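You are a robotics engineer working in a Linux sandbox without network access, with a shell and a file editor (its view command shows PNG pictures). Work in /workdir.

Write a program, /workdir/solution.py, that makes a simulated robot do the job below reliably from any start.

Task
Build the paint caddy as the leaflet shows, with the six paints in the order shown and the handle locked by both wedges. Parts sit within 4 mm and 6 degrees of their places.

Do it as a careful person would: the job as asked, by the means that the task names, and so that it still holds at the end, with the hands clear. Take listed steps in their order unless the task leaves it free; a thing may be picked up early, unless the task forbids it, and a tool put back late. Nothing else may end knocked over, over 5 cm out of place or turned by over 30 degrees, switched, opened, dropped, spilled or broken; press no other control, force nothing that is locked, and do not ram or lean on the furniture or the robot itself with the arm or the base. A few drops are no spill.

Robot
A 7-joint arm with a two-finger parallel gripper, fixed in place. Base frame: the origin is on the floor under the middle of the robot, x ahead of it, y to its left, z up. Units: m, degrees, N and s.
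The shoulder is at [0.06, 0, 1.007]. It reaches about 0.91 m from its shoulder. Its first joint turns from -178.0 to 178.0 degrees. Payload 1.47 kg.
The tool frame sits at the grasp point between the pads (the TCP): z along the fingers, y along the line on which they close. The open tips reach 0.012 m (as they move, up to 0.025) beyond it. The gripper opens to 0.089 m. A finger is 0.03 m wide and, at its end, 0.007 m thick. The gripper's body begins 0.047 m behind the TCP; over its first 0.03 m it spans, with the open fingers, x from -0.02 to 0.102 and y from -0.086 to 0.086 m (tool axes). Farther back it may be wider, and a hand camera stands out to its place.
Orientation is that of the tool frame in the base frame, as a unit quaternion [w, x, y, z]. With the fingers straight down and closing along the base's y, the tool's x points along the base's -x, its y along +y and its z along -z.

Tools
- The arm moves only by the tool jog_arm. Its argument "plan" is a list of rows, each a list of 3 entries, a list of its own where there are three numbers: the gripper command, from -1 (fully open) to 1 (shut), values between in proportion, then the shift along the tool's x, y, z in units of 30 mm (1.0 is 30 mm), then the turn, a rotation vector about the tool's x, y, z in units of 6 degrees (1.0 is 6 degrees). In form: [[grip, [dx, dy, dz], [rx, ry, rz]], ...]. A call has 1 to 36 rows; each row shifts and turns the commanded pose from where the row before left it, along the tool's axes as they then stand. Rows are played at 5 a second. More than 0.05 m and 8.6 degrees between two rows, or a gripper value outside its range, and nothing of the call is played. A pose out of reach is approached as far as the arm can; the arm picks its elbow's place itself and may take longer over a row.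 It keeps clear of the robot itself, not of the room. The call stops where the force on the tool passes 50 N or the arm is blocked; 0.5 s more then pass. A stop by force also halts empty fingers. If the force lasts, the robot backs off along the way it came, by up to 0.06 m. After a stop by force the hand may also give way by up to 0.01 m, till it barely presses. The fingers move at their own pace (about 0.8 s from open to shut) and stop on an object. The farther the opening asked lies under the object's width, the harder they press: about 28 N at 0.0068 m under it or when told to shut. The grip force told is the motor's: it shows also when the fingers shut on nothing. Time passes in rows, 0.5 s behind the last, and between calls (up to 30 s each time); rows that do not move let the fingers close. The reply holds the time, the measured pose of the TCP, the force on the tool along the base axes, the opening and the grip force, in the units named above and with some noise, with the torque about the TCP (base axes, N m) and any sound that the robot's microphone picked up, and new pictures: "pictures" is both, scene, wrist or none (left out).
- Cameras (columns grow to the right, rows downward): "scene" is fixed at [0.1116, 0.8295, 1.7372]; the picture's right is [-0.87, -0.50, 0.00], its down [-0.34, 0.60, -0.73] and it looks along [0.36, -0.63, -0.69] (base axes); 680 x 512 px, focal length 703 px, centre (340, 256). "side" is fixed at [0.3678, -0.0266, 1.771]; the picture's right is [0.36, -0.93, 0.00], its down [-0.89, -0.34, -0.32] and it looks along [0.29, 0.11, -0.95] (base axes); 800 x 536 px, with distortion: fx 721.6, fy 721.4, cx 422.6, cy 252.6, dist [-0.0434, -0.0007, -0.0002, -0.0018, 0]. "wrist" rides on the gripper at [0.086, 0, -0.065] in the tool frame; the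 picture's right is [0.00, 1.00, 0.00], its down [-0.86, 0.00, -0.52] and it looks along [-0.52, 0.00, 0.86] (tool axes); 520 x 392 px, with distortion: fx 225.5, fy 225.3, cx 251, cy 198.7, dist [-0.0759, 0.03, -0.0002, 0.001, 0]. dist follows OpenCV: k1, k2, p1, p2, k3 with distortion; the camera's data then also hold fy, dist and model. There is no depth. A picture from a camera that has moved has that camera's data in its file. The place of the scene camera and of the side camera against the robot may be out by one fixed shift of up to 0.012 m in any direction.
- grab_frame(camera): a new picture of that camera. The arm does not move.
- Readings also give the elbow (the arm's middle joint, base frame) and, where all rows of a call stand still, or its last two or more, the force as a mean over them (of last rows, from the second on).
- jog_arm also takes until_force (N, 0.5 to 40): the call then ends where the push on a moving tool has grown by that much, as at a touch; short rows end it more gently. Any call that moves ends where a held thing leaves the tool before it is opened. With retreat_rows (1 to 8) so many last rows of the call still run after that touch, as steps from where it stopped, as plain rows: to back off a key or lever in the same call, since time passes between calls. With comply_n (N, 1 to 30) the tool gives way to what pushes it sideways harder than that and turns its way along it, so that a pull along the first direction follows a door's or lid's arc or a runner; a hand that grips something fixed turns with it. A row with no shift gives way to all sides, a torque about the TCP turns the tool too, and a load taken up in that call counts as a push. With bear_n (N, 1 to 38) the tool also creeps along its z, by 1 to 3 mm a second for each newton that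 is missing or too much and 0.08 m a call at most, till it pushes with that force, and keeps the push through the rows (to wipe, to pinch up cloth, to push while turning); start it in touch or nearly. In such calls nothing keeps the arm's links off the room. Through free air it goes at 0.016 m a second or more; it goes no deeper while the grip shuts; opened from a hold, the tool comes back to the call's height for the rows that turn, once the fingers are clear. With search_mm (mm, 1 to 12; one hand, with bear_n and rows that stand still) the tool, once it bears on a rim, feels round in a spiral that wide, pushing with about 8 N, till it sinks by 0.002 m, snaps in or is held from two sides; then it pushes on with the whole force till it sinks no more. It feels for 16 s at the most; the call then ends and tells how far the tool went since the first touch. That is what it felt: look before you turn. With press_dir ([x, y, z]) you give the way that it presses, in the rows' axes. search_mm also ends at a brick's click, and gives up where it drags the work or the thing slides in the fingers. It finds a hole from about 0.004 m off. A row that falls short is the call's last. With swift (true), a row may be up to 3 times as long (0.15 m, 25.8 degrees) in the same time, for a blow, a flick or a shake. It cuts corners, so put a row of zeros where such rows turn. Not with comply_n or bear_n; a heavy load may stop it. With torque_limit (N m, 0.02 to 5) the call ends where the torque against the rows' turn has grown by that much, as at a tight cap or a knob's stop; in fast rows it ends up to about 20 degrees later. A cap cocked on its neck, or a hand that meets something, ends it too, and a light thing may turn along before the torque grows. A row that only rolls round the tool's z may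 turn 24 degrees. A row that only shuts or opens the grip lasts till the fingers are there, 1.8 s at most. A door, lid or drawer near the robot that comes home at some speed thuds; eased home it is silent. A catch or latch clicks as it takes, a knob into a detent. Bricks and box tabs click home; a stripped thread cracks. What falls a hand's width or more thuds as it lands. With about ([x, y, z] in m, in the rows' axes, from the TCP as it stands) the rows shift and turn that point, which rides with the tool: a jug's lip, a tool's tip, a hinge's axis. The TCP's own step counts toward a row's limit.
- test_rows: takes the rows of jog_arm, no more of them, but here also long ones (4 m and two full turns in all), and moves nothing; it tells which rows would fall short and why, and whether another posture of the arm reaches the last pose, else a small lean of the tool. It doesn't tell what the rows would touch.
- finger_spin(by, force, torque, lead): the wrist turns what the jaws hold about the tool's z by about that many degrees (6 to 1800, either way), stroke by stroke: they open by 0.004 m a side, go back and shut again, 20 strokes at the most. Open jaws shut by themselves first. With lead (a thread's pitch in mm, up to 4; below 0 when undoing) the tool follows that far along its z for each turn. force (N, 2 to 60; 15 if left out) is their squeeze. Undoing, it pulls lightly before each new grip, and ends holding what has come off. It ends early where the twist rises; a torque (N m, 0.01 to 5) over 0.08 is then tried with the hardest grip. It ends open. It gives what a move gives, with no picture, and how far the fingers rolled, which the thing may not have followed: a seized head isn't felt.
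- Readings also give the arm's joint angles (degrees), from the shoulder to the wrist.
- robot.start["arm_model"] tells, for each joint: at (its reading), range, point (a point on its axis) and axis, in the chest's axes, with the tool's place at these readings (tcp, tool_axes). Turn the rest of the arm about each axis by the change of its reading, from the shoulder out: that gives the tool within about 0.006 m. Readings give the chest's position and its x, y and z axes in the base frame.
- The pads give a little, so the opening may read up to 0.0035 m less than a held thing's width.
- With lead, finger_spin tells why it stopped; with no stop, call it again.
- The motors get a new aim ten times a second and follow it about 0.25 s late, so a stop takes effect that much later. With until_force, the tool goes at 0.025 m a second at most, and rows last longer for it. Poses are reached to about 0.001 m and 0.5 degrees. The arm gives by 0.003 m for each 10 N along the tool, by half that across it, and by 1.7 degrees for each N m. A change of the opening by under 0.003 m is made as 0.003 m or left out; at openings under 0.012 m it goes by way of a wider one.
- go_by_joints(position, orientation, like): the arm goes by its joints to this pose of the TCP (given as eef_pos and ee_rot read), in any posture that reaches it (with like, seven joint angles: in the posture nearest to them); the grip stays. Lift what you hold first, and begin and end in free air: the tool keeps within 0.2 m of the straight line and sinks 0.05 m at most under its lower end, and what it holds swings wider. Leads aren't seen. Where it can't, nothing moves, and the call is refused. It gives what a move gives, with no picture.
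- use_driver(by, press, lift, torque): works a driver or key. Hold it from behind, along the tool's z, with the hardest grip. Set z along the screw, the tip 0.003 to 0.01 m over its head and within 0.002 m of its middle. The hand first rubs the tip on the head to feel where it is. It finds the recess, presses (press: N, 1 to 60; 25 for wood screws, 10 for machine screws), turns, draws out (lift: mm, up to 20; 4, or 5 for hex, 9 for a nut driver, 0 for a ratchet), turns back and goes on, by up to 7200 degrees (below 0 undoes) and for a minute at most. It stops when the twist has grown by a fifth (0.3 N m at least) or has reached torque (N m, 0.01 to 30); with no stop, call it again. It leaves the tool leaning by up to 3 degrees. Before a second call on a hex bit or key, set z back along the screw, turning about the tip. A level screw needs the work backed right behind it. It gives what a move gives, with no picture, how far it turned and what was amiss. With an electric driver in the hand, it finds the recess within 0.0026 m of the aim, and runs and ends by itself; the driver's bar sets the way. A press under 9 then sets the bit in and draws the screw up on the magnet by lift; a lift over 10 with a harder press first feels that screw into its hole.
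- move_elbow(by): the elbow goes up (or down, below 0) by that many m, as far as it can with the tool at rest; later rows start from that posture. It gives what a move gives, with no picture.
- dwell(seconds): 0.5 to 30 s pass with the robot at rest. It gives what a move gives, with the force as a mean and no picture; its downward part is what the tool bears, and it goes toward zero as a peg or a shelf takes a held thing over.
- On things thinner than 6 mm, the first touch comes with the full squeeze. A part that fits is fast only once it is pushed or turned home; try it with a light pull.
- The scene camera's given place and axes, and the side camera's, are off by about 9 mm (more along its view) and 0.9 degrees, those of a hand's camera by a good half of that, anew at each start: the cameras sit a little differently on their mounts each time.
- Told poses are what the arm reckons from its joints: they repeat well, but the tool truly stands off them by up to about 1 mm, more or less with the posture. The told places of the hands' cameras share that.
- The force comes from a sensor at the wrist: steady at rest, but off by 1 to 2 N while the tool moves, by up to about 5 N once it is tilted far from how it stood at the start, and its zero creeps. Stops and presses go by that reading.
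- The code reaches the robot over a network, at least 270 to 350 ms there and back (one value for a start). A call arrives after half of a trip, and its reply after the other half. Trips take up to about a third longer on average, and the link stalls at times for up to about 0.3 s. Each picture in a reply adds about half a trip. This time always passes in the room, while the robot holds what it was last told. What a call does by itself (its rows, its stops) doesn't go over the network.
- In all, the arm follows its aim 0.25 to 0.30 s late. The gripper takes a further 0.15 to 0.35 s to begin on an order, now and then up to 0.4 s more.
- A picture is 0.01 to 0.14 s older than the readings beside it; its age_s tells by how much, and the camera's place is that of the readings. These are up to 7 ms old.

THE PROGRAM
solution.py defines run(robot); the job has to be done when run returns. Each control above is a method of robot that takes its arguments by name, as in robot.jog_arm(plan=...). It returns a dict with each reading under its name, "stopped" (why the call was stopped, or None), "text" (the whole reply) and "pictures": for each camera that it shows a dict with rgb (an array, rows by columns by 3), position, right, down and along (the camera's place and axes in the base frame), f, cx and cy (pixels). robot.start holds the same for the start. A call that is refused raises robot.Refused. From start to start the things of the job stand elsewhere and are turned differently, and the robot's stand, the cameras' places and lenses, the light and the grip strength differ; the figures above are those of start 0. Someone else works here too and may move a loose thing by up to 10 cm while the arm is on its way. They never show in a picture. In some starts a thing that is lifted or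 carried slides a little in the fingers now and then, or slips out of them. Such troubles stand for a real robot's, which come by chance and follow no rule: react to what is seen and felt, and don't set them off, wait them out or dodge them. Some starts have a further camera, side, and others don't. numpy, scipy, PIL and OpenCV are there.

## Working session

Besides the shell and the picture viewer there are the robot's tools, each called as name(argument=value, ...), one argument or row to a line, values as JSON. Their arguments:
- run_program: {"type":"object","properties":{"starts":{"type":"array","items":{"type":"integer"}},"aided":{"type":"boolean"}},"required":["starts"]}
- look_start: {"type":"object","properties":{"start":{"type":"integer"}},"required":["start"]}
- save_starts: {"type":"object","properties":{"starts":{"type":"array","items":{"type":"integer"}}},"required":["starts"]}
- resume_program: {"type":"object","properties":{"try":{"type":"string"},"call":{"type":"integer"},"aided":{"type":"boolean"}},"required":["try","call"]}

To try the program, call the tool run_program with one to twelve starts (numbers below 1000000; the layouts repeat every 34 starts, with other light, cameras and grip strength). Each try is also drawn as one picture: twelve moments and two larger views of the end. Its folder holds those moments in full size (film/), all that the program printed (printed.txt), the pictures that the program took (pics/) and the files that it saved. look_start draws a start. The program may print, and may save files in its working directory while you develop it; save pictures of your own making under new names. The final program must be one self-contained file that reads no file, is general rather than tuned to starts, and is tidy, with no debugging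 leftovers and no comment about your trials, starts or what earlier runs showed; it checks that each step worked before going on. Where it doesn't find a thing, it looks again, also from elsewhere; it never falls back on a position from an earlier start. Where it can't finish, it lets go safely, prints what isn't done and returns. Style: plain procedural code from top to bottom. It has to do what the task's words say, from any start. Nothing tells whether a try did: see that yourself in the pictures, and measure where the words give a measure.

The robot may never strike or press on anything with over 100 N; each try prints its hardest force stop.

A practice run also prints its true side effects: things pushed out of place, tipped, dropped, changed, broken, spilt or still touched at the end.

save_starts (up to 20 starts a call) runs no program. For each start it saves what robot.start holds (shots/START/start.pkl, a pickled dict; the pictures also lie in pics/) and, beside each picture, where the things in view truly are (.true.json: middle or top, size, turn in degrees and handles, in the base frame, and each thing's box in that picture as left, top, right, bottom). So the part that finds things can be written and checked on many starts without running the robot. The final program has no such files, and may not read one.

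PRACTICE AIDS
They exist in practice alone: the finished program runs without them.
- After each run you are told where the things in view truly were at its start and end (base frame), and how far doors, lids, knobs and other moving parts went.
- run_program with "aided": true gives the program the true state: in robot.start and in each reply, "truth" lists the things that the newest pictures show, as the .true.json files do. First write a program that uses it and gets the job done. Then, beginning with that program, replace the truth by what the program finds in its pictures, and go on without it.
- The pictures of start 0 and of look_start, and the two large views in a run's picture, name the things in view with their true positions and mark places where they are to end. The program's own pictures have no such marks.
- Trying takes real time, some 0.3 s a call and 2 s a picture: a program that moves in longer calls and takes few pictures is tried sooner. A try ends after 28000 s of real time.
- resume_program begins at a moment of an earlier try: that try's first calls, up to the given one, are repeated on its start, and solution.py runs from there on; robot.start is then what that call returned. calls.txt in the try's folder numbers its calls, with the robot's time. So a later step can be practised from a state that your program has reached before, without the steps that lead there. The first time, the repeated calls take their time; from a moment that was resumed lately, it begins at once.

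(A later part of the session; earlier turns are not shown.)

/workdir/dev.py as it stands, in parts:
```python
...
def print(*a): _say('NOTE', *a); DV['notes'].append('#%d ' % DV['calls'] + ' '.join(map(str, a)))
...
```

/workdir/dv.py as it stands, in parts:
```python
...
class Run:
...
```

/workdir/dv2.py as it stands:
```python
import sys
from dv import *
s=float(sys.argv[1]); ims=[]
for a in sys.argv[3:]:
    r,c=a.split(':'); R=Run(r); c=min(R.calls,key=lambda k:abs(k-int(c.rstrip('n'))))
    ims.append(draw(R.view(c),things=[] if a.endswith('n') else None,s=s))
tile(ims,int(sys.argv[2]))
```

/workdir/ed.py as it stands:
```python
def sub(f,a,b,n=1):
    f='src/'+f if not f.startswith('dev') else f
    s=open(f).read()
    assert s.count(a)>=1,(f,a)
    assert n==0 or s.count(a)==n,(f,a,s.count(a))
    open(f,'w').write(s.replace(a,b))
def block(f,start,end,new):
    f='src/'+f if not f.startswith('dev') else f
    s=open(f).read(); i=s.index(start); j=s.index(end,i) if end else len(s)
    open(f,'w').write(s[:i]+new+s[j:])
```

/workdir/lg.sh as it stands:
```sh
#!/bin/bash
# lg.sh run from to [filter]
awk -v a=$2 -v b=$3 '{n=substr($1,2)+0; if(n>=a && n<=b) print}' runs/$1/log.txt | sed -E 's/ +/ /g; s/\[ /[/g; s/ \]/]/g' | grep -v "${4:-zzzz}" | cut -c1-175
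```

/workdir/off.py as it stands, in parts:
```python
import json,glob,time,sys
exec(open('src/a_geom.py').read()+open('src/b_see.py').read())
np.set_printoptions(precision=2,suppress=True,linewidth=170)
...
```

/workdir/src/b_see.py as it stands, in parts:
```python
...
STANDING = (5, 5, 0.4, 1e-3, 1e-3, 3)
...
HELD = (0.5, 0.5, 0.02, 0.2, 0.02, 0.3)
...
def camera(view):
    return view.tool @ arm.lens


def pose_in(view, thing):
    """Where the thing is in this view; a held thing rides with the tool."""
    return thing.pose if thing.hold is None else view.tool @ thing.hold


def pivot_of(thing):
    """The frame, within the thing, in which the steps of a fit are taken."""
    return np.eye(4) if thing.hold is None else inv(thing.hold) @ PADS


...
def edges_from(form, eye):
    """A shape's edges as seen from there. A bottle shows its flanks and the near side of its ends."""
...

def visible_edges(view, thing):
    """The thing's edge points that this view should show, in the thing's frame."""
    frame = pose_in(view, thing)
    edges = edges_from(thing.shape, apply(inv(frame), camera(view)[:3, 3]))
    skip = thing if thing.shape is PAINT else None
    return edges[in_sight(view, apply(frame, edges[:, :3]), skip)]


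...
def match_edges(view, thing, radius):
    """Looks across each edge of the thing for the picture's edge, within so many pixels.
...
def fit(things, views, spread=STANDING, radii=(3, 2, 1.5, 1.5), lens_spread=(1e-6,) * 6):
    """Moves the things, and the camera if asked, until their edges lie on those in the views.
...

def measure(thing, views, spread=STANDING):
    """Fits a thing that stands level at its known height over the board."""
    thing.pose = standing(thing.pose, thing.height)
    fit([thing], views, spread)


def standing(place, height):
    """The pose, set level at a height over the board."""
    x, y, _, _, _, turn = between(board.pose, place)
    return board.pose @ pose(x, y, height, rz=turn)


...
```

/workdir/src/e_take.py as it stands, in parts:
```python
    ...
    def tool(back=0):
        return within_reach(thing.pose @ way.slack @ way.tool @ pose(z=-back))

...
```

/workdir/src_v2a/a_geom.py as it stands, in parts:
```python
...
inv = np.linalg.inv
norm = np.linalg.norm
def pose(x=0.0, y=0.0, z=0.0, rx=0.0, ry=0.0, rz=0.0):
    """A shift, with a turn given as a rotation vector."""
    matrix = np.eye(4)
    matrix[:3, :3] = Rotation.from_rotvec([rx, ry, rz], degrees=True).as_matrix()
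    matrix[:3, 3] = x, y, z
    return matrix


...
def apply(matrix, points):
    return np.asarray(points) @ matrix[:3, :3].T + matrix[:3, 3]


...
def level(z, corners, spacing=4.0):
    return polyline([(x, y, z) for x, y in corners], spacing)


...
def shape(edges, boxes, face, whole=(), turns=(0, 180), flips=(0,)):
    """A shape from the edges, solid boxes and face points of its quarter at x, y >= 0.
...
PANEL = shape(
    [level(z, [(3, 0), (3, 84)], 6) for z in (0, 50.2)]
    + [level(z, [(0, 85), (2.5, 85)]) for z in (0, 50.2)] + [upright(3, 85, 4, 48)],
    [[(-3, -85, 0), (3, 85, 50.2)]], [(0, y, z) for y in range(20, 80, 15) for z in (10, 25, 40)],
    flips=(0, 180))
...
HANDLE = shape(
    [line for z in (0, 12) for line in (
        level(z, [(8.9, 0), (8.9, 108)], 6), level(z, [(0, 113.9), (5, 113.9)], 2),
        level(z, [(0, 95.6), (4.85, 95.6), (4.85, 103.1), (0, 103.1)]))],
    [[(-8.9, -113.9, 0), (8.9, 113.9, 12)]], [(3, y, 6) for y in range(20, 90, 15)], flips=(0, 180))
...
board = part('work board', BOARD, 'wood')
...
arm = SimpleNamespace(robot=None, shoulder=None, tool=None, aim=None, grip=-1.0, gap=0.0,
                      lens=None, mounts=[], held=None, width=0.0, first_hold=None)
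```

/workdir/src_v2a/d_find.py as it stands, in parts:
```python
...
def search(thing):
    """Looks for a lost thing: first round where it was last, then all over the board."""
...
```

View /workdir/pics/a.png

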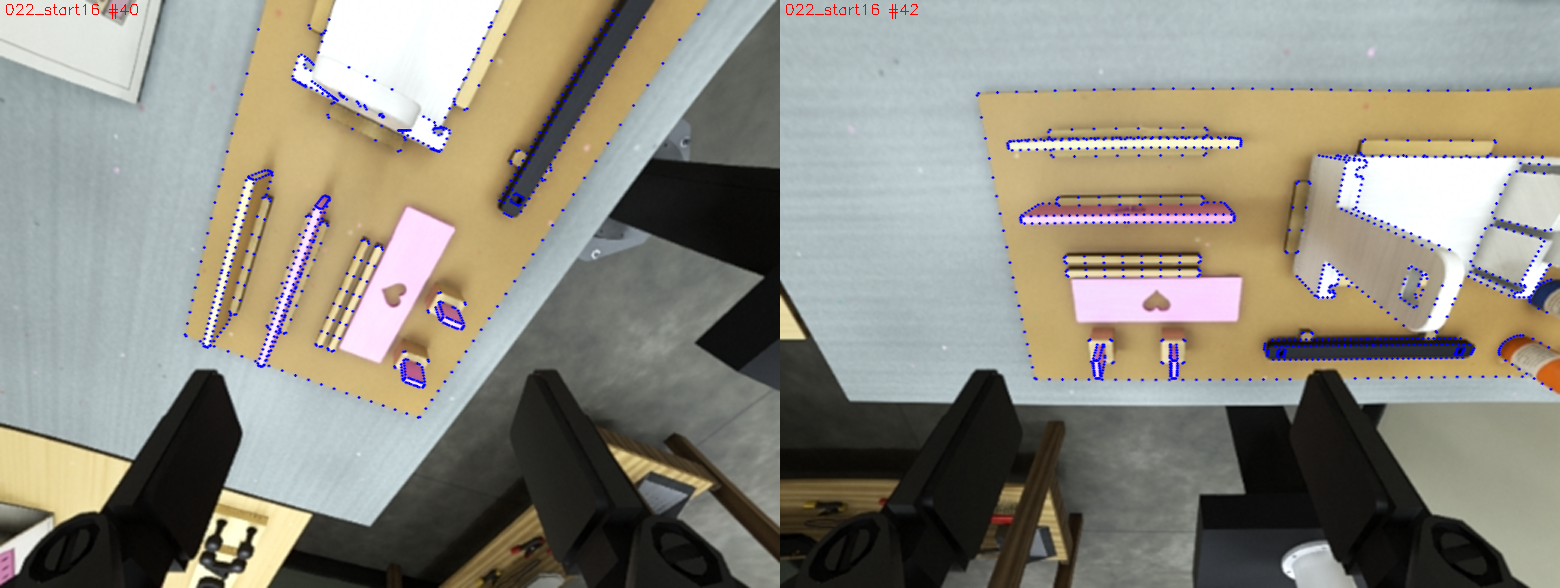

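```bash
cd /workdir && cat > e1.py <<'E'
from ed import *
sub('a_geom.py',"""        level(z, [(0, 95.6), (4.85, 95.6), (4.85, 103.1), (0, 103.1)]))],""",
"""        level(z, [(4.85, 95.6), (4.85, 103.1), (0, 103.1)], 2))],""")
sub('b_see.py',"""    edges = edges_from(thing.shape, apply(inv(frame), camera(view)[:3, 3]))
    skip""","""    eye = apply(inv(frame), camera(view)[:3, 3])
    edges = edges_from(thing.shape, eye)
    if is_long(thing):    # an end that is seen from along the part misleads
        rays = edges[:, :3] - eye
        edges = edges[(np.abs(edges[:, 4]) > 0.5) | (np.abs(rays[:, 1]) < 0.8 * norm(rays, axis=1))]
    skip""")
sub('b_see.py',"""def visible_edges(view""","""def is_long(thing):
    return thing.shape is PANEL or thing.shape is HANDLE


def visible_edges(view""")
block('b_see.py',"def measure(","def standing(",'''def shift(thing, step):
    """Moves the thing's pose, or its hold, by a step in its own frame."""
    if thing.hold is None:
        thing.pose = thing.pose @ step
    else:
        thing.hold = thing.hold @ step


def find_ends(thing, views):
    """Shifts a long part along itself if its ends show clearly better there."""
    along, scores = inv(pivot_of(thing))[:3, 1], {}
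    for step in np.arange(-9, 9.1, 0.5):
        shift(thing, pose(y=step))
        scores[step] = -0.3 * abs(step) - (5 if step else 0)
        for view in views:
            miss, by_thing, _, tried = match_edges(view, thing, 2)
            scores[step] += np.exp(-miss ** 2) @ (0.5 + np.abs(by_thing[:, :3] @ along)) - tried / 4
        shift(thing, pose(y=-step))
    shift(thing, pose(y=max(scores, key=scores.get)))


def measure(thing, views, spread=STANDING):
    """Fits a thing that stands level at its known height over the board."""
    thing.pose = standing(thing.pose, thing.height)
    if is_long(thing):
        fit([thing], views, (spread[0], 1e-3, *spread[2:]))
        find_ends(thing, views)
        spread = (spread[0], 0.5, *spread[2:])
    fit([thing], views, spread)


''')
E
PYTHONPATH=. python e1.py
cat > t9.py <<'E'
from dv import *
import sys
# long parts: perturb y, measure, compare with the truth
rows=[]
for r in sys.argv[1:]:
    R=Run(r)
    for c in R.calls[10:]:
        v=R.view(c)
        for t in panels+[handle]:
            if t.lost or t.pose is None or (t.hold is None and t.height is None): continue
            P=pose_in(v,t); mid=apply(P,t.shape.middle)
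            if norm(mid-v.tool[:3,3])>135 or (t.done and t is not handle): continue
            if t.hold is None and t is not handle and arm.held: continue
            if t is handle and not t.done and arm.held not in (None,handle): continue
            tr=[1000*np.array(k['centre']) for k in v.truth if t.name.split()[-1] in k['name']]
            tr=[k for k in tr if norm(k-mid)<15]
            if not tr: continue
            e0=apply(inv(P),tr[0])[1]; p,h=t.pose,t.hold; out=[]; t0=time.time()
            for d in (-6,0,5):
                t.pose,t.hold=p,h; shift(t,pose(y=e0+d))
                if h is None: measure(t,[v])
                else: find_ends(t,[v]); fit([t],[v],HELD)
                out.append(-apply(inv(pose_in(v,t)),tr[0])[1])
            t.pose,t.hold=p,h
            n=(abs(visible_edges(v,t)[:,4])<.5).sum()
            print(r[4:],c,t.name,'held' if h is not None else '    ','was %.1f'%-e0,'n',n,np.array(out),'%.1fs'%((time.time()-t0)/3))
E
python t9.py 022_start31 | head -90
```

```text
start31 25 front side      was 0.3 n 30 [0.39 0.06 0.39] 0.2s
start31 25 back side      was 0.2 n 20 [0.5 0.5 0.5] 0.1s
start31 28 front side      was 0.3 n 20 [0.25 0.25 0.25] 0.1s
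start31 28 back side      was 0.2 n 20 [0.49 0.49 0.49] 0.1s
start31 28 divider      was 0.1 n 6 [-0.49 -0.49 -0.49] 0.1s
start31 33 front side held was 0.2 n 20 [0.17 0.17 0.17] 0.1s
start31 35 front side held was 0.1 n 20 [0.07 0.07 0.07] 0.1s
start31 49 back side      was 0.2 n 30 [0.3  0.16 0.3 ] 0.2s
start31 49 divider      was 0.1 n 20 [-0.45 -0.33 -0.45] 0.1s
start31 52 back side      was 0.3 n 20 [0.33 0.33 0.33] 0.1s
start31 52 divider      was 0.1 n 20 [0.59 0.59 0.59] 0.1s
start31 58 back side held was 0.3 n 20 [0.28 0.25 0.28] 0.1s
start31 60 back side held was 0.3 n 20 [0.3  0.19 0.3 ] 0.1s
start31 74 divider      was 0.2 n 20 [0.13 0.13 0.13] 0.1s
start31 77 divider      was 0.2 n 1 [-6.02 -0.    5.  ] 0.1s
start31 83 divider held was 0.9 n 1 [-6.  0.  5.] 0.1s
start31 85 divider held was 0.4 n 1 [-6.  0.  5.] 0.1s
start31 295 handle      was -0.3 n 8 [0.59 0.59 0.59] 0.2s
start31 298 handle      was -0.5 n 8 [-0.5 -0.5 -0.5] 0.1s
start31 303 handle held was 0.2 n 12 [-11.12   0.12   0.12] 0.1s
start31 305 handle held was -0.0 n 12 [-0.02 -0.02 -0.02] 0.1s
start31 311 handle held was -0.1 n 12 [-0.14 -0.14 -0.14] 0.1s
start31 315 handle held was -0.5 n 12 [-0.52 -0.52 -0.52] 0.1s
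start31 323 handle      was 0.6 n 8 [0.97 0.09 0.94] 0.2s
start31 326 handle      was 0.3 n 0 [-6. -0.  5.] 0.1s
start31 330 handle held was 0.4 n 0 [-6.  0.  5.] 0.1s
start31 334 handle held was 0.8 n 0 [-6.  0.  5.] 0.1s
start31 339 handle      was -4.2 n 4 [-6.   -0.04  5.  ] 0.2s
start31 343 handle      was -4.2 n 8 [0.43 0.43 0.43] 0.2s
start31 346 handle      was -4.2 n 0 [1.03 1.03 1.03] 0.1s
start31 350 handle held was -4.0 n 0 [0.01 0.01 0.01] 0.1s
start31 355 handle      was -7.5 n 4 [-0.11 -0.11 -0.12] 0.2s
start31 359 handle      was -7.2 n 8 [0.27 0.27 0.27] 0.2s
start31 362 handle      was -6.7 n 4 [-1.06 -0.11 -1.07] 0.1s
start31 366 handle held was -6.7 n 4 [-1.07 -0.14 -1.07] 0.1s
start31 371 handle      was -7.0 n 8 [-0.34 -0.15 -0.35] 0.2s
start31 401 handle      was -7.2 n 8 [-0.09 -0.08 -0.09] 0.2s
start31 404 handle      was -6.6 n 4 [-1.   -0.08 -1.01] 0.1s
start31 408 handle held was -6.8 n 0 [-1.17 -0.25 10.53] 0.1s
start31 413 handle      was -8.4 n 8 [0.02 0.02 0.02] 0.2s
start31 417 handle      was -8.3 n 8 [0.84 0.04 0.84] 0.2s
start31 420 handle      was -8.2 n 0 [ 1.05  1.05 12.25] 0.1s
start31 424 handle held was -8.2 n 0 [ 0.12  0.12 10.07] 0.1s
start31 429 handle      was -7.9 n 8 [0.13 0.13 0.13] 0.2s
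start31 443 handle      was -7.1 n 11 [0.81 0.3  0.81] 0.2s
start31 447 handle      was -7.4 n 12 [0.2  0.19 0.19] 0.2s
start31 451 handle      was -7.1 n 12 [0.48 0.27 0.48] 0.2s
start31 455 handle      was -7.1 n 11 [0.49 0.27 0.49] 0.2s
start31 463 handle      was -7.4 n 12 [0.37 0.24 0.41] 0.2s
start31 467 handle      was -7.1 n 12 [0.51 0.32 0.56] 0.2s
start31 471 handle      was -7.0 n 12 [0.53 0.28 0.53] 0.2s
start31 479 handle      was -7.1 n 12 [0.91 0.28 0.91] 0.2s
start31 483 handle      was -7.2 n 11 [0.91 0.35 0.91] 0.2s
start31 487 handle      was -7.0 n 12 [0.56 0.3  0.55] 0.2s
start31 491 handle      was -7.3 n 12 [0.49 0.23 0.49] 0.2s
start31 495 handle      was -7.8 n 10 [-0.12 -0.08 -0.12] 0.2s
start31 526 handle      was -8.0 n 12 [-0.12 -0.12 -0.11] 0.2s
start31 530 handle      was -8.0 n 12 [-0.13 -0.16 -0.16] 0.2s
start31 534 handle      was -8.1 n 12 [-0.11 -0.11 -0.11] 0.2s
start31 538 handle      was -8.0 n 12 [-0.03 -0.03 -0.03] 0.2s
start31 546 handle      was -8.0 n 11 [-0.06 -0.06 -0.06] 0.2s
start31 550 handle      was -7.9 n 12 [0.03 0.01 0.03] 0.2s
start31 554 handle      was -8.0 n 12 [-0.   -0.   -0.01] 0.2s
start31 562 handle      was -8.1 n 12 [-0.05 -0.04 -0.04] 0.2s
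start31 566 handle      was -7.9 n 10 [0.06 0.07 0.06] 0.2s
start31 570 handle      was -7.9 n 12 [0.06 0.   0.05] 0.2s
start31 574 handle      was -8.1 n 12 [-0.09 -0.09 -0.09] 0.2s
start31 578 handle      was -8.0 n 12 [0.05 0.1  0.1 ] 0.2s
start31 613 handle      was -8.0 n 12 [ 0.   -0.    0.01] 0.2s
start31 617 handle      was -8.2 n 12 [-0. -0. -0.] 0.2s
start31 621 handle      was -8.0 n 12 [0.26 0.15 0.26] 0.2s
start31 625 handle      was -7.9 n 12 [0.35 0.14 0.35] 0.2s
start31 629 handle      was -8.0 n 12 [0.02 0.02 0.02] 0.2s
start31 633 handle      was -8.0 n 12 [0.1 0.1 0.1] 0.2s
start31 637 handle      was -7.8 n 12 [0.19 0.19 0.19] 0.2s
start31 645 handle      was -8.0 n 12 [0.43 0.21 0.43] 0.2s
start31 649 handle      was -8.1 n 12 [-0.01 -0.01 -0.01] 0.2s
start31 653 handle      was -8.1 n 12 [0.07 0.07 0.07] 0.2s
start31 657 handle      was -8.1 n 12 [0.07 0.07 0.07] 0.2s
start31 661 handle      was -8.0 n 12 [0.07 0.08 0.07] 0.2s
start31 700 handle      was -8.0 n 12 [0.43 0.16 0.43] 0.2s
start31 704 handle      was -7.8 n 11 [0.42 0.26 0.42] 0.2s
start31 708 handle      was -8.0 n 12 [0.12 0.12 0.12] 0.2s
start31 712 handle      was -8.2 n 12 [0.44 0.19 0.44] 0.2s
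start31 716 handle      was -8.1 n 12 [0.1 0.1 0.1] 0.2s
start31 720 handle      was -8.1 n 12 [0.1 0.1 0.4] 0.2s
start31 724 handle      was -7.9 n 12 [0.48 0.24 0.89] 0.2s
start31 728 handle      was -7.9 n 12 [0.43 0.29 0.78] 0.2s
start31 732 handle      was -8.2 n 12 [0.4  0.12 0.12] 0.2s
start31 736 handle      was -7.9 n 12 [0.44 0.28 0.44] 0.2s
```

```bash
cd /workdir && (python t9.py 022_start7 022_start9 022_start11 022_start18 021_start2 > /tmp/a.txt & python t9.py 022_start20 022_start22 022_start23 022_start24 021_start21 021_start4 > /tmp/b.txt; wait); cat /tmp/a.txt /tmp/b.txt | wc -l; cat /tmp/a.txt /tmp/b.txt | python -c "
import sys,re
for l in sys.stdin:
    v=[float(x) for x in l[l.index('[')+1:l.index(']')].split()]; n=int(re.search(r' n (\d+)',l)[1])
    if abs(v[1])>0.9 or (n>=8 and max(map(abs,v))>1.5): print(l.strip())
"
```

```text
432
start7 28 back side      was 0.6 n 5 [0.98 0.98 0.98] 0.1s
start7 35 front side held was 0.8 n 4 [-8.05 -8.05  5.  ] 0.1s
start7 123 back side      was 0.9 n 6 [0.95 0.95 0.95] 0.2s
start7 133 back side held was 1.4 n 4 [1.43 1.43 1.43] 0.1s
start7 351 handle held was -1.1 n 8 [-1.1 -1.1 -1.1] 0.2s
start7 353 handle held was -0.4 n 8 [-0.41 -0.41 10.58] 0.2s
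start7 361 handle held was -1.4 n 8 [-1.41 -1.41  9.57] 0.2s
start9 321 handle held was -0.7 n 12 [-11.57  -0.75  -0.75] 0.1s
start9 399 handle      was 0.6 n 8 [-3.49  0.27  7.41] 0.1s
start11 28 back side      was -0.5 n 8 [-1.16 -1.13 -1.11] 0.1s
start11 52 divider      was -0.7 n 7 [-1.03 -1.03 -1.03] 0.1s
start11 284 handle held was -1.4 n 8 [-1.33 -1.33 -1.33] 0.1s
start11 291 handle held was -1.2 n 8 [-1.17 -1.17 -1.17] 0.1s
start11 296 handle held was -1.6 n 8 [-1.43 -1.43  4.54] 0.1s
start18 25 front side      was -1.0 n 20 [-0.98 -0.98 -0.99] 0.1s
start18 25 back side      was -0.8 n 20 [-0.92 -0.92 -0.92] 0.1s
start18 28 front side      was -0.9 n 20 [-0.92 -0.92 -0.92] 0.1s
start18 28 back side      was -0.8 n 20 [-0.92 -0.93 -0.6 ] 0.1s
start18 28 divider      was -1.0 n 9 [-1.54 -1.03 -1.04] 0.1s
start18 49 back side      was -1.2 n 20 [-1.18 -1.18 -1.18] 0.1s
start18 49 divider      was -1.0 n 20 [-1.33 -1.34 -1.33] 0.1s
start18 52 back side      was -1.1 n 20 [-1.07 -1.09 -1.09] 0.1s
start18 52 divider      was -1.0 n 20 [-1.19 -1.23 -1.21] 0.1s
start18 77 divider      was -1.2 n 4 [-1.13 -1.13 -1.13] 0.1s
start18 85 divider held was -1.5 n 5 [-2.53 -2.53 -2.53] 0.1s
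start18 278 handle held was -0.1 n 12 [-1.31 -1.31 -1.31] 0.2s
start18 280 handle held was 0.3 n 12 [-1.03 -1.03 -1.03] 0.1s
start18 287 handle held was 0.2 n 12 [-1.27 -1.27 -1.27] 0.1s
start18 298 handle      was -0.7 n 8 [-1.   -0.16  6.  ] 0.2s
start18 351 handle      was -1.3 n 8 [-1.16 -1.15 -1.15] 0.2s
start2 33 front side held was 0.9 n 20 [0.98 0.98 0.98] 0.1s
start2 35 front side held was 1.3 n 20 [1.33 1.33 1.33] 0.1s
start2 74 back side held was 1.3 n 6 [1.28 1.28 1.28] 0.1s
start2 105 divider      was -0.5 n 12 [-6.22 -0.11  5.  ] 0.1s
start2 467 handle      was 1.8 n 0 [-6.    8.56  8.56] 0.1s
start2 471 handle held was 1.8 n 0 [-6.    8.33  8.33] 0.1s
start2 512 handle      was -1.3 n 4 [-1.44 -1.45 -1.44] 0.2s
start2 515 handle      was -0.7 n 0 [-6.    7.55  7.55] 0.2s
start2 519 handle held was 0.7 n 0 [-6.    7.54  7.54] 0.1s
start20 60 back side held was 0.8 n 20 [2.46 2.46 2.46] 0.1s
start22 84 front side held was 1.1 n 20 [1.13 1.13 1.13] 0.1s
start22 187 divider      was 1.0 n 10 [1.02 1.03 1.01] 0.1s
start22 187 handle      was 0.2 n 4 [1.66 1.65 1.66] 0.2s
start24 28 back side      was -0.5 n 14 [-1.03 -1.03 -1.03] 0.1s
start24 53 divider      was -0.7 n 13 [-1.05 -1.05 -1.05] 0.1s
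start24 56 divider      was -0.7 n 12 [-1.15 -1.15 -1.15] 0.1s
start24 78 divider      was -0.5 n 8 [-0.98 -0.2   5.  ] 0.1s
start24 371 handle      was -0.4 n 0 [-6.    8.56  8.56] 0.1s
start24 380 handle      was -1.1 n 4 [0.91 0.91 0.91] 0.1s
start21 33 front side held was 0.9 n 20 [0.99 0.99 0.99] 0.1s
start21 303 handle      was -0.2 n 8 [1.06 1.06 1.06] 0.1s
start4 35 front side held was 1.1 n 20 [1.05 1.05 1.05] 0.1s
start4 62 back side held was 0.8 n 20 [-6.01  0.52  0.52] 0.1s
```

```bash
cd /workdir && ./lg.sh 022_start7 28 45 "fit base\|fit deck" | head -24; python dv2.py 1.5 2 022_start7:33 022_start7:35 022_start20:60 022_start18:85
```

```text
#28 t75 fit front side [0.04 0.08 0.2 0. 0. 0.02] sup 0.98 [-44.86 255.37 0.18 0. 0.01 -0.01]
#28 t75 fit front side [0.04 0.01 0.19 0. 0. 0.02] sup 0.89 [-44.86 256. 0.17 0. 0.01 -0.01]
#30 t78 shut 5.9 27.9 [0.0, 0.4, 0.4]
#32 t96 move ok [-47.39 0.14 79.07 -0.16 -0.07 0.04] err [0.26 -0.45 -0.07 -0.07 -0.16 -0.04] F [0.2, 0.3, -0.1] [-0.03, 0.03, -0.01]
#33 t97 HELD truth-est [-1.24 0.26 0.06] yaw -90.0 tilt 0 est [-0.1 -0.1 0.01]
#33 t97 hold [0.03 0.31 0. 0.02 -0. 0.] sup 0.97 slid 0.3 turned 0.0 
#34 t98 move ok [-47.16 -0.48 68.78 -0.16 -0.06 0.04] err [-0.36 -0.2 0.22 -0.06 -0.16 -0.03] F [0.2, 0.2, 0.1] [-0.02, 0.02, -0.01]
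#35 t99 HELD truth-est [-1.17 -0.24 -0.04] yaw -90.0 tilt 0 est [-0.14 -0.1 0.01]
#35 t99 hold [-0.41 0.02 0. 0. 0. -0.02] sup 0.97 slid 0.5 turned 0.0 
#36 t101 move ok [-47.76 0.1 62.6 -0.16 -0.06 0.05] err [0.22 -0.81 0.4 -0.06 -0.16 -0.05] F [0.2, 0.4, 0.0] [-0.06, 0.03, -0.01]
#37 t105 move ok [-46.91 0.36 50.6 0.32 0.26 0.13] err [0.12 0.29 0.4 0.26 0.32 -0.13] F [0.3, 0.2, 0.2] [-0.02, 0.04, -0.01]
#38 t108 move ok [-47.1 0.96 12.4 0.32 0.26 0.13] err [0.72 0.09 0.6 0.26 0.32 -0.13] F [0.3, 0.2, 0.1] [-0.02, 0.03, 0.01]
#39 t111 move STOP [-46.84 0.62 9.1 0.41 0.18 0.13] err [0.31 0.29 0.03 0.18 0.41 -0.13] F [0.0, 0.4, 0.9] [-0.04, 0.05, -0.01]
#43 t117 truth caddy side [-47.63 -0.58 34.24] -90.0 0
#43 t117 fit front side [0.2 -0.08 -0.15 0.26 -0.03 -0.13] sup 0.87 [-46.89 0.45 8.94 0.26 -0.03 -0.11]
#43 t117 fit front side [0. -0.17 -0.17 0. -0. -0.01] sup 0.88 [-46.89 0.28 8.92 -0. -0. -0.12]
#43 t117 --- step
#43 t117 ===== back side
#43 t117 --- step
#43 t117 TAKE back side tool [0. 0. 44. 127.28 127.28 0.] w 6 26 slack 0.0 att [0. -0. 89.99]
```

View /workdir/pics/a.png

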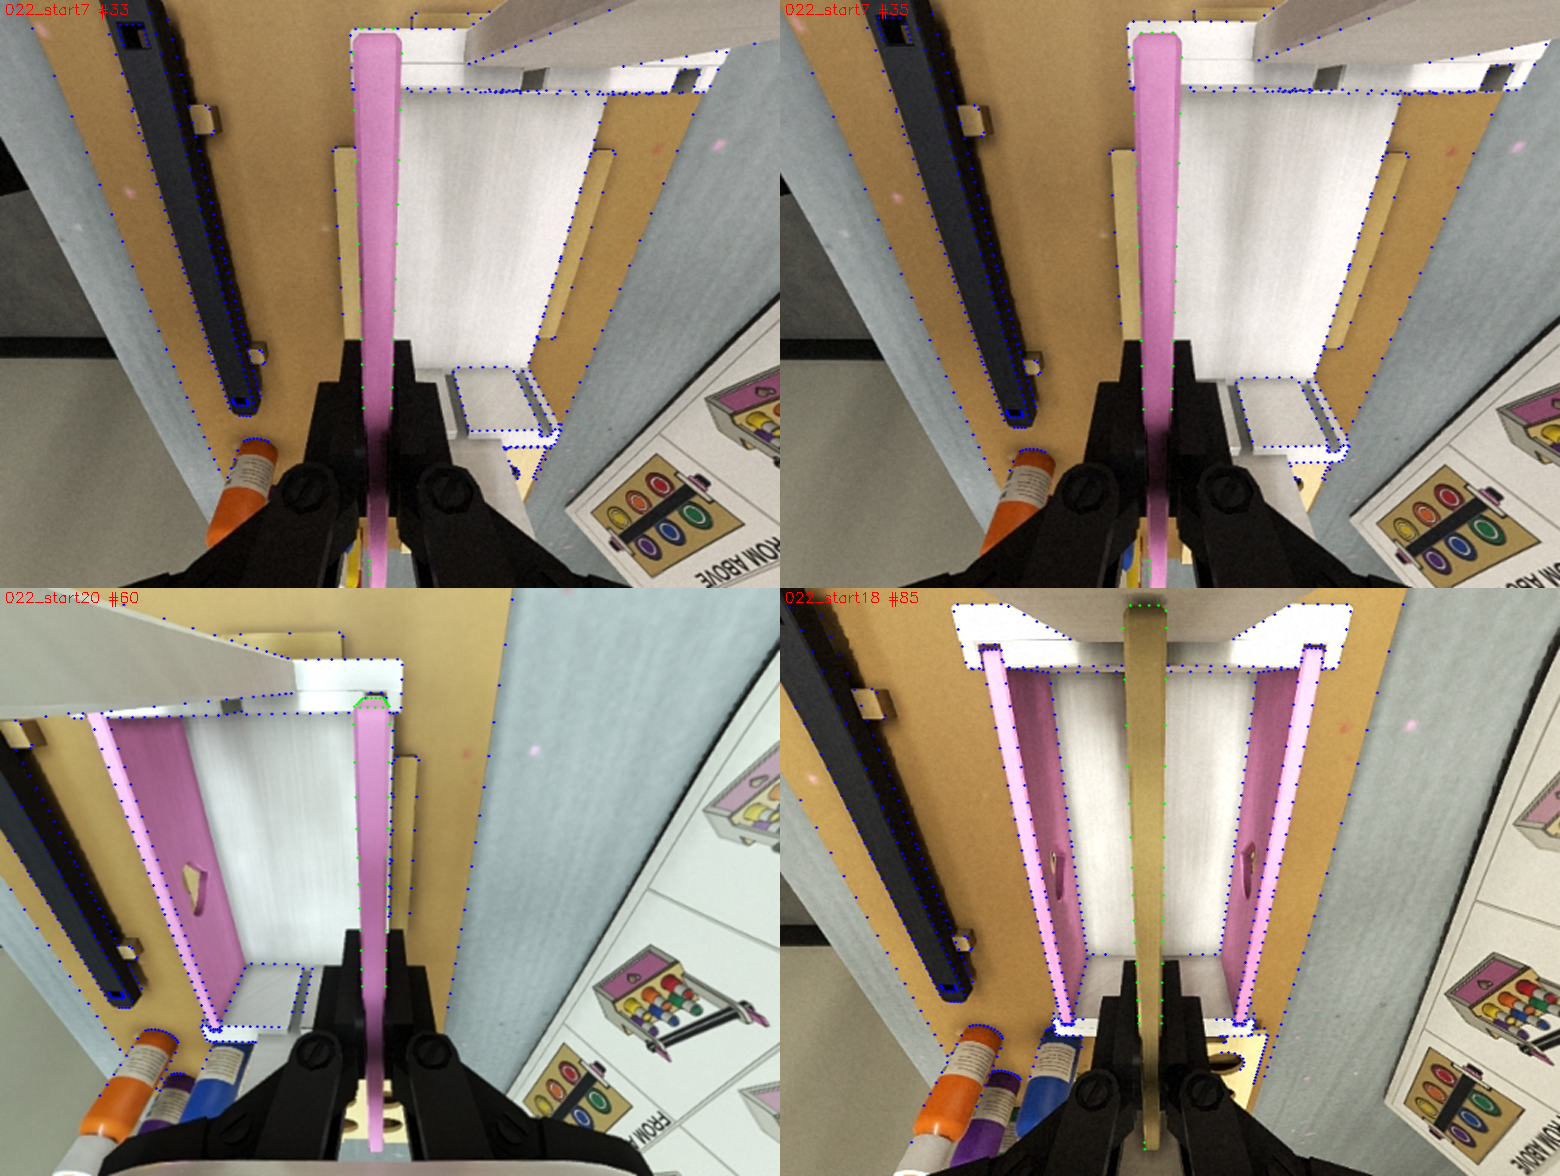

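```bash
cd /workdir && cat > e1.py <<'E'
from ed import *
sub('a_geom.py',"""        level(z, [(8.9, 0), (8.9, 108)], 6), level(z, [(0, 113.9), (5, 113.9)], 2),
        level(z, [(4.85, 95.6), (4.85, 103.1), (0, 103.1)], 2))],""",
"""        level(z, [(8.9, 0), (8.9, 108)], 6), level(z, [(0, 113.9), (5.5, 113.9)], 1.4),
        level(z, [(4.85, 95.6), (4.85, 103.1)]))],""")
sub('b_see.py',"""-0.3 * abs(step) - (5 if step else 0)""","""-0.2 * abs(step) - (3 if step else 0)""")
sub('b_see.py',"""            scores[step] += np.exp(-miss ** 2) @ (0.5 + np.abs(by_thing[:, :3] @ along)) - tried / 4
""","""            worth = 0.5 + np.abs(by_thing[:, :3] @ along).clip(0, 1.6)
            scores[step] += np.exp(-miss ** 2) @ worth - tried / 2
""")
E
PYTHONPATH=. python e1.py
cat > t9f.py <<'E'
import sys,re
k=0;n0=0
for l in sys.stdin:
    v=[float(x) for x in l[l.index('[')+1:l.index(']')].split()]; n=int(re.search(r' n (\d+)',l)[1]); n0+=1
    if abs(v[1])>1.3 or (n>=8 and max(map(abs,v))>1.7): print(l.strip())
print(n0)
E
(python t9.py 022_start7 022_start9 022_start11 022_start18 021_start2 022_start31 > /tmp/a.txt & python t9.py 022_start20 022_start22 022_start23 022_start24 021_start21 021_start4 021_start0 > /tmp/b.txt; wait); cat /tmp/a.txt /tmp/b.txt | python t9f.py
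```

```text
start7 133 back side held was 1.4 n 4 [1.43 1.43 1.43] 0.1s
start7 346 handle      was -0.5 n 8 [-0.48 -0.49 10.51] 0.2s
start7 351 handle held was -1.1 n 8 [-0.46 -0.46  9.88] 0.1s
start7 353 handle held was -0.4 n 8 [-0.43 -0.43 10.58] 0.1s
start7 361 handle held was -1.4 n 8 [-1.43 -1.43  9.58] 0.1s
start9 321 handle held was -0.7 n 16 [-10.99  -0.79  11.92] 0.1s
start9 331 handle held was -0.2 n 16 [-6.19 -0.28 12.44] 0.1s
start9 355 handle      was 1.1 n 8 [-6.  -4.5  5. ] 0.2s
start9 369 handle      was 0.4 n 9 [-10.45   0.39   0.5 ] 0.2s
start9 430 handle      was 0.4 n 8 [2. 2. 5.] 0.1s
start11 274 handle      was -0.5 n 8 [-0.47  0.55  9.92] 0.2s
start11 284 handle held was -1.4 n 8 [-1.37 -1.37 -1.37] 0.1s
start11 291 handle held was -1.2 n 8 [-1.21 -1.21  9.92] 0.1s
start11 294 handle held was -0.6 n 8 [-0.62 -0.62 10.45] 0.1s
start11 296 handle held was -1.6 n 8 [-1.62 -1.62 -1.62] 0.1s
start11 320 handle      was -1.0 n 8 [-6.  -5.5  5. ] 0.2s
start11 334 handle      was -0.7 n 8 [-11.52  -0.63  -0.63] 0.2s
start18 49 divider      was -1.0 n 20 [-1.33 -1.34 -1.33] 0.1s
start18 85 divider held was -1.5 n 5 [-2.53 -2.53 -2.53] 0.1s
start18 278 handle held was -0.1 n 16 [-1.47 -1.47 13.06] 0.1s
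start18 280 handle held was 0.3 n 16 [-1.18 -1.18 13.3 ] 0.1s
start18 287 handle held was 0.2 n 16 [-1.31 -1.31 13.18] 0.1s
start18 290 handle held was 0.9 n 16 [-0.61 -0.61 13.88] 0.1s
start18 361 handle      was -1.3 n 8 [-6.  -4.5 -4. ] 0.2s
start18 363 handle      was -1.3 n 8 [-2.05 -0.08 -2.04] 0.1s
start2 28 front side      was -0.3 n 14 [-0.29 -0.29  5.  ] 0.1s
start2 35 front side held was 1.3 n 20 [1.33 1.33 1.33] 0.1s
start2 377 handle      was 0.4 n 8 [ 0.64  0.62 10.94] 0.2s
start2 424 handle      was -1.7 n 8 [-5.98  6.52  5.02] 0.2s
start2 446 handle      was -3.2 n 12 [-10.07   0.01   0.01] 0.2s
start31 339 handle      was -4.2 n 8 [-4.46 -0.05 -0.06] 0.1s
start31 371 handle      was -7.0 n 8 [-0.21 -0.2  10.01] 0.2s
start20 60 back side held was 0.8 n 20 [2.46 2.46 2.46] 0.1s
start20 349 handle held was -0.7 n 8 [-0.68 -0.68 11.8 ] 0.1s
start20 381 handle      was 0.5 n 8 [-6. -0.  5.] 0.2s
start20 428 handle      was 0.1 n 8 [ 0.08  0.1  10.1 ] 0.1s
start20 453 handle      was -0.1 n 8 [-6.  -2.5 -2. ] 0.1s
start22 381 handle      was -0.2 n 8 [ 0.84 -0.17 10.33] 0.2s
start22 389 handle held was -0.3 n 8 [-0.29 -0.29 12.41] 0.1s
start22 391 handle held was 0.3 n 8 [ 0.32  0.32 13.01] 0.2s
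start22 399 handle held was -0.7 n 8 [-6.35 -0.68 12.01] 0.1s
start22 423 handle      was -0.4 n 8 [-6.  -4.5  5. ] 0.1s
start22 497 handle      was 0.5 n 8 [-6.   5.5  5. ] 0.1s
start23 306 handle held was 0.3 n 16 [ 0.23  0.23 13.01] 0.1s
start23 308 handle held was 0.4 n 16 [ 0.33  0.33 13.09] 0.1s
start23 340 handle      was 0.2 n 8 [-6.  -4.5 -4. ] 0.1s
start23 388 handle      was -0.1 n 8 [-6.01 -1.01 -1.01] 0.1s
start23 390 handle      was -0.1 n 8 [1.5 1.5 5. ] 0.1s
start24 274 handle      was -0.5 n 8 [-0.43 -0.43 10.12] 0.2s
start24 277 handle      was 0.0 n 8 [ 0.02  0.02 11.09] 0.2s
start24 284 handle held was 0.3 n 8 [ 0.26  0.26 11.98] 0.1s
start24 292 handle held was 0.3 n 8 [-2.07 -2.07 11.11] 0.1s
start24 316 handle      was 2.1 n 8 [-6. -3.  5.] 0.2s
start24 342 handle      was 2.2 n 8 [-10.99  -0.27  -0.34] 0.2s
start24 346 handle      was 2.2 n 8 [-11.02  -0.3   -0.32] 0.2s
start24 394 handle      was -0.9 n 12 [-11.51  -0.82  -0.82] 0.2s
start24 421 handle      was -0.4 n 8 [-0.44 -0.35 10.19] 0.2s
start24 433 handle      was -0.0 n 8 [0.5 0.5 5. ] 0.2s
start21 310 handle held was -0.4 n 8 [-0.16 -0.16 10.08] 0.1s
start21 414 handle      was -0.3 n 8 [-6. -2.  5.] 0.1s
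start21 416 handle      was -0.3 n 8 [3. 4. 5.] 0.1s
start4 62 back side held was 0.8 n 20 [-6.01  3.    5.  ] 0.1s
start4 322 handle held was -0.2 n 8 [-8.48 -8.48 12.14] 0.1s
start4 332 handle held was 0.2 n 8 [ 0.14  0.14 12.47] 0.1s
start4 356 handle      was 0.9 n 8 [-5.97 -3.97 -3.97] 0.2s
start4 370 handle      was 0.5 n 8 [-10.13   0.3    0.44] 0.2s
start4 404 handle      was 0.7 n 8 [-6.   0.   0.5] 0.1s
start4 406 handle      was 0.7 n 8 [1. 1. 5.] 0.1s
start0 288 handle      was 0.7 n 16 [1.55 1.54 1.55] 0.2s
start0 327 handle      was 0.7 n 8 [-5.98 -3.98 -3.48] 0.2s
start0 377 handle      was 0.7 n 8 [3. 3. 5.] 0.1s
569
```

```bash
cd /workdir && cat > e1.py <<'E'
from ed import *
sub('a_geom.py',"""        level(z, [(8.9, 0), (8.9, 108)], 6), level(z, [(0, 113.9), (5.5, 113.9)], 1.4),
        level(z, [(4.85, 95.6), (4.85, 103.1)]))],""",
"""        level(z, [(8.9, 0), (8.9, 108)], 6), level(z, [(0, 113.9), (5.5, 113.9)], 2),
        level(z, [(4.85, 95.6), (4.85, 103.1), (0, 103.1)]))],""")
sub('b_see.py',"""-0.2 * abs(step) - (3 if step else 0)""","""-0.1 * abs(step) - (7 if step else 0)""")
E
PYTHONPATH=. python e1.py
(python t9.py 022_start7 022_start9 022_start11 022_start18 021_start2 022_start31 > /tmp/a.txt & python t9.py 022_start20 022_start22 022_start23 022_start24 021_start21 021_start4 021_start0 > /tmp/b.txt; wait); cat /tmp/a.txt /tmp/b.txt | python t9f.py
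```

```text
start7 346 handle      was -0.5 n 10 [-0.47 -0.47 10.51] 0.2s
start7 351 handle held was -1.1 n 10 [-1.11 -1.11  9.88] 0.1s
start7 353 handle held was -0.4 n 10 [-0.41 -0.41 10.58] 0.1s
start7 361 handle held was -1.4 n 10 [-1.41 -1.41  9.58] 0.1s
start9 94 divider      was 0.4 n 20 [-5.92  0.37  0.46] 0.1s
start9 321 handle held was -0.7 n 16 [-0.73 -0.73 11.92] 0.1s
start11 284 handle held was -1.4 n 10 [-1.34 -1.34 -1.34] 0.1s
start11 296 handle held was -1.6 n 10 [-1.46 -1.46 -1.46] 0.1s
start18 49 divider      was -1.0 n 20 [-1.33 -1.34 -1.33] 0.1s
start2 28 front side      was -0.3 n 14 [-5.89 -0.28  5.  ] 0.1s
start2 35 front side held was 1.3 n 20 [1.33 1.33 1.33] 0.1s
start2 105 divider      was -0.5 n 12 [-6.22 -0.11  5.  ] 0.1s
start2 446 handle      was -3.2 n 13 [-10.14   0.02   0.02] 0.2s
start2 512 handle      was -1.3 n 4 [-1.44 -1.45 11.49] 0.2s
start20 60 back side held was 0.8 n 20 [2.46 2.46 2.46] 0.1s
start20 90 divider      was 0.6 n 10 [-6.06  0.5   0.62] 0.1s
start22 187 handle      was 0.2 n 4 [-6.14  1.65  5.  ] 0.2s
start24 78 divider      was -0.5 n 8 [-6.  -0.2  5. ] 0.1s
start24 292 handle held was 0.3 n 10 [ 0.29  0.26 11.11] 0.1s
start4 62 back side held was 0.8 n 20 [-6.01  0.38  5.  ] 0.1s
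start4 322 handle held was -0.2 n 10 [-0.19 -0.19  5.01] 0.1s
start4 332 handle held was 0.2 n 10 [ 0.18  0.18 12.47] 0.1s
start0 90 divider      was 0.5 n 20 [-5.94  0.36  0.48] 0.1s
start0 288 handle      was 0.7 n 16 [1.54 1.54 1.54] 0.2s
start0 311 handle      was 1.3 n 10 [-6.07  0.18  0.98] 0.2s
569
```

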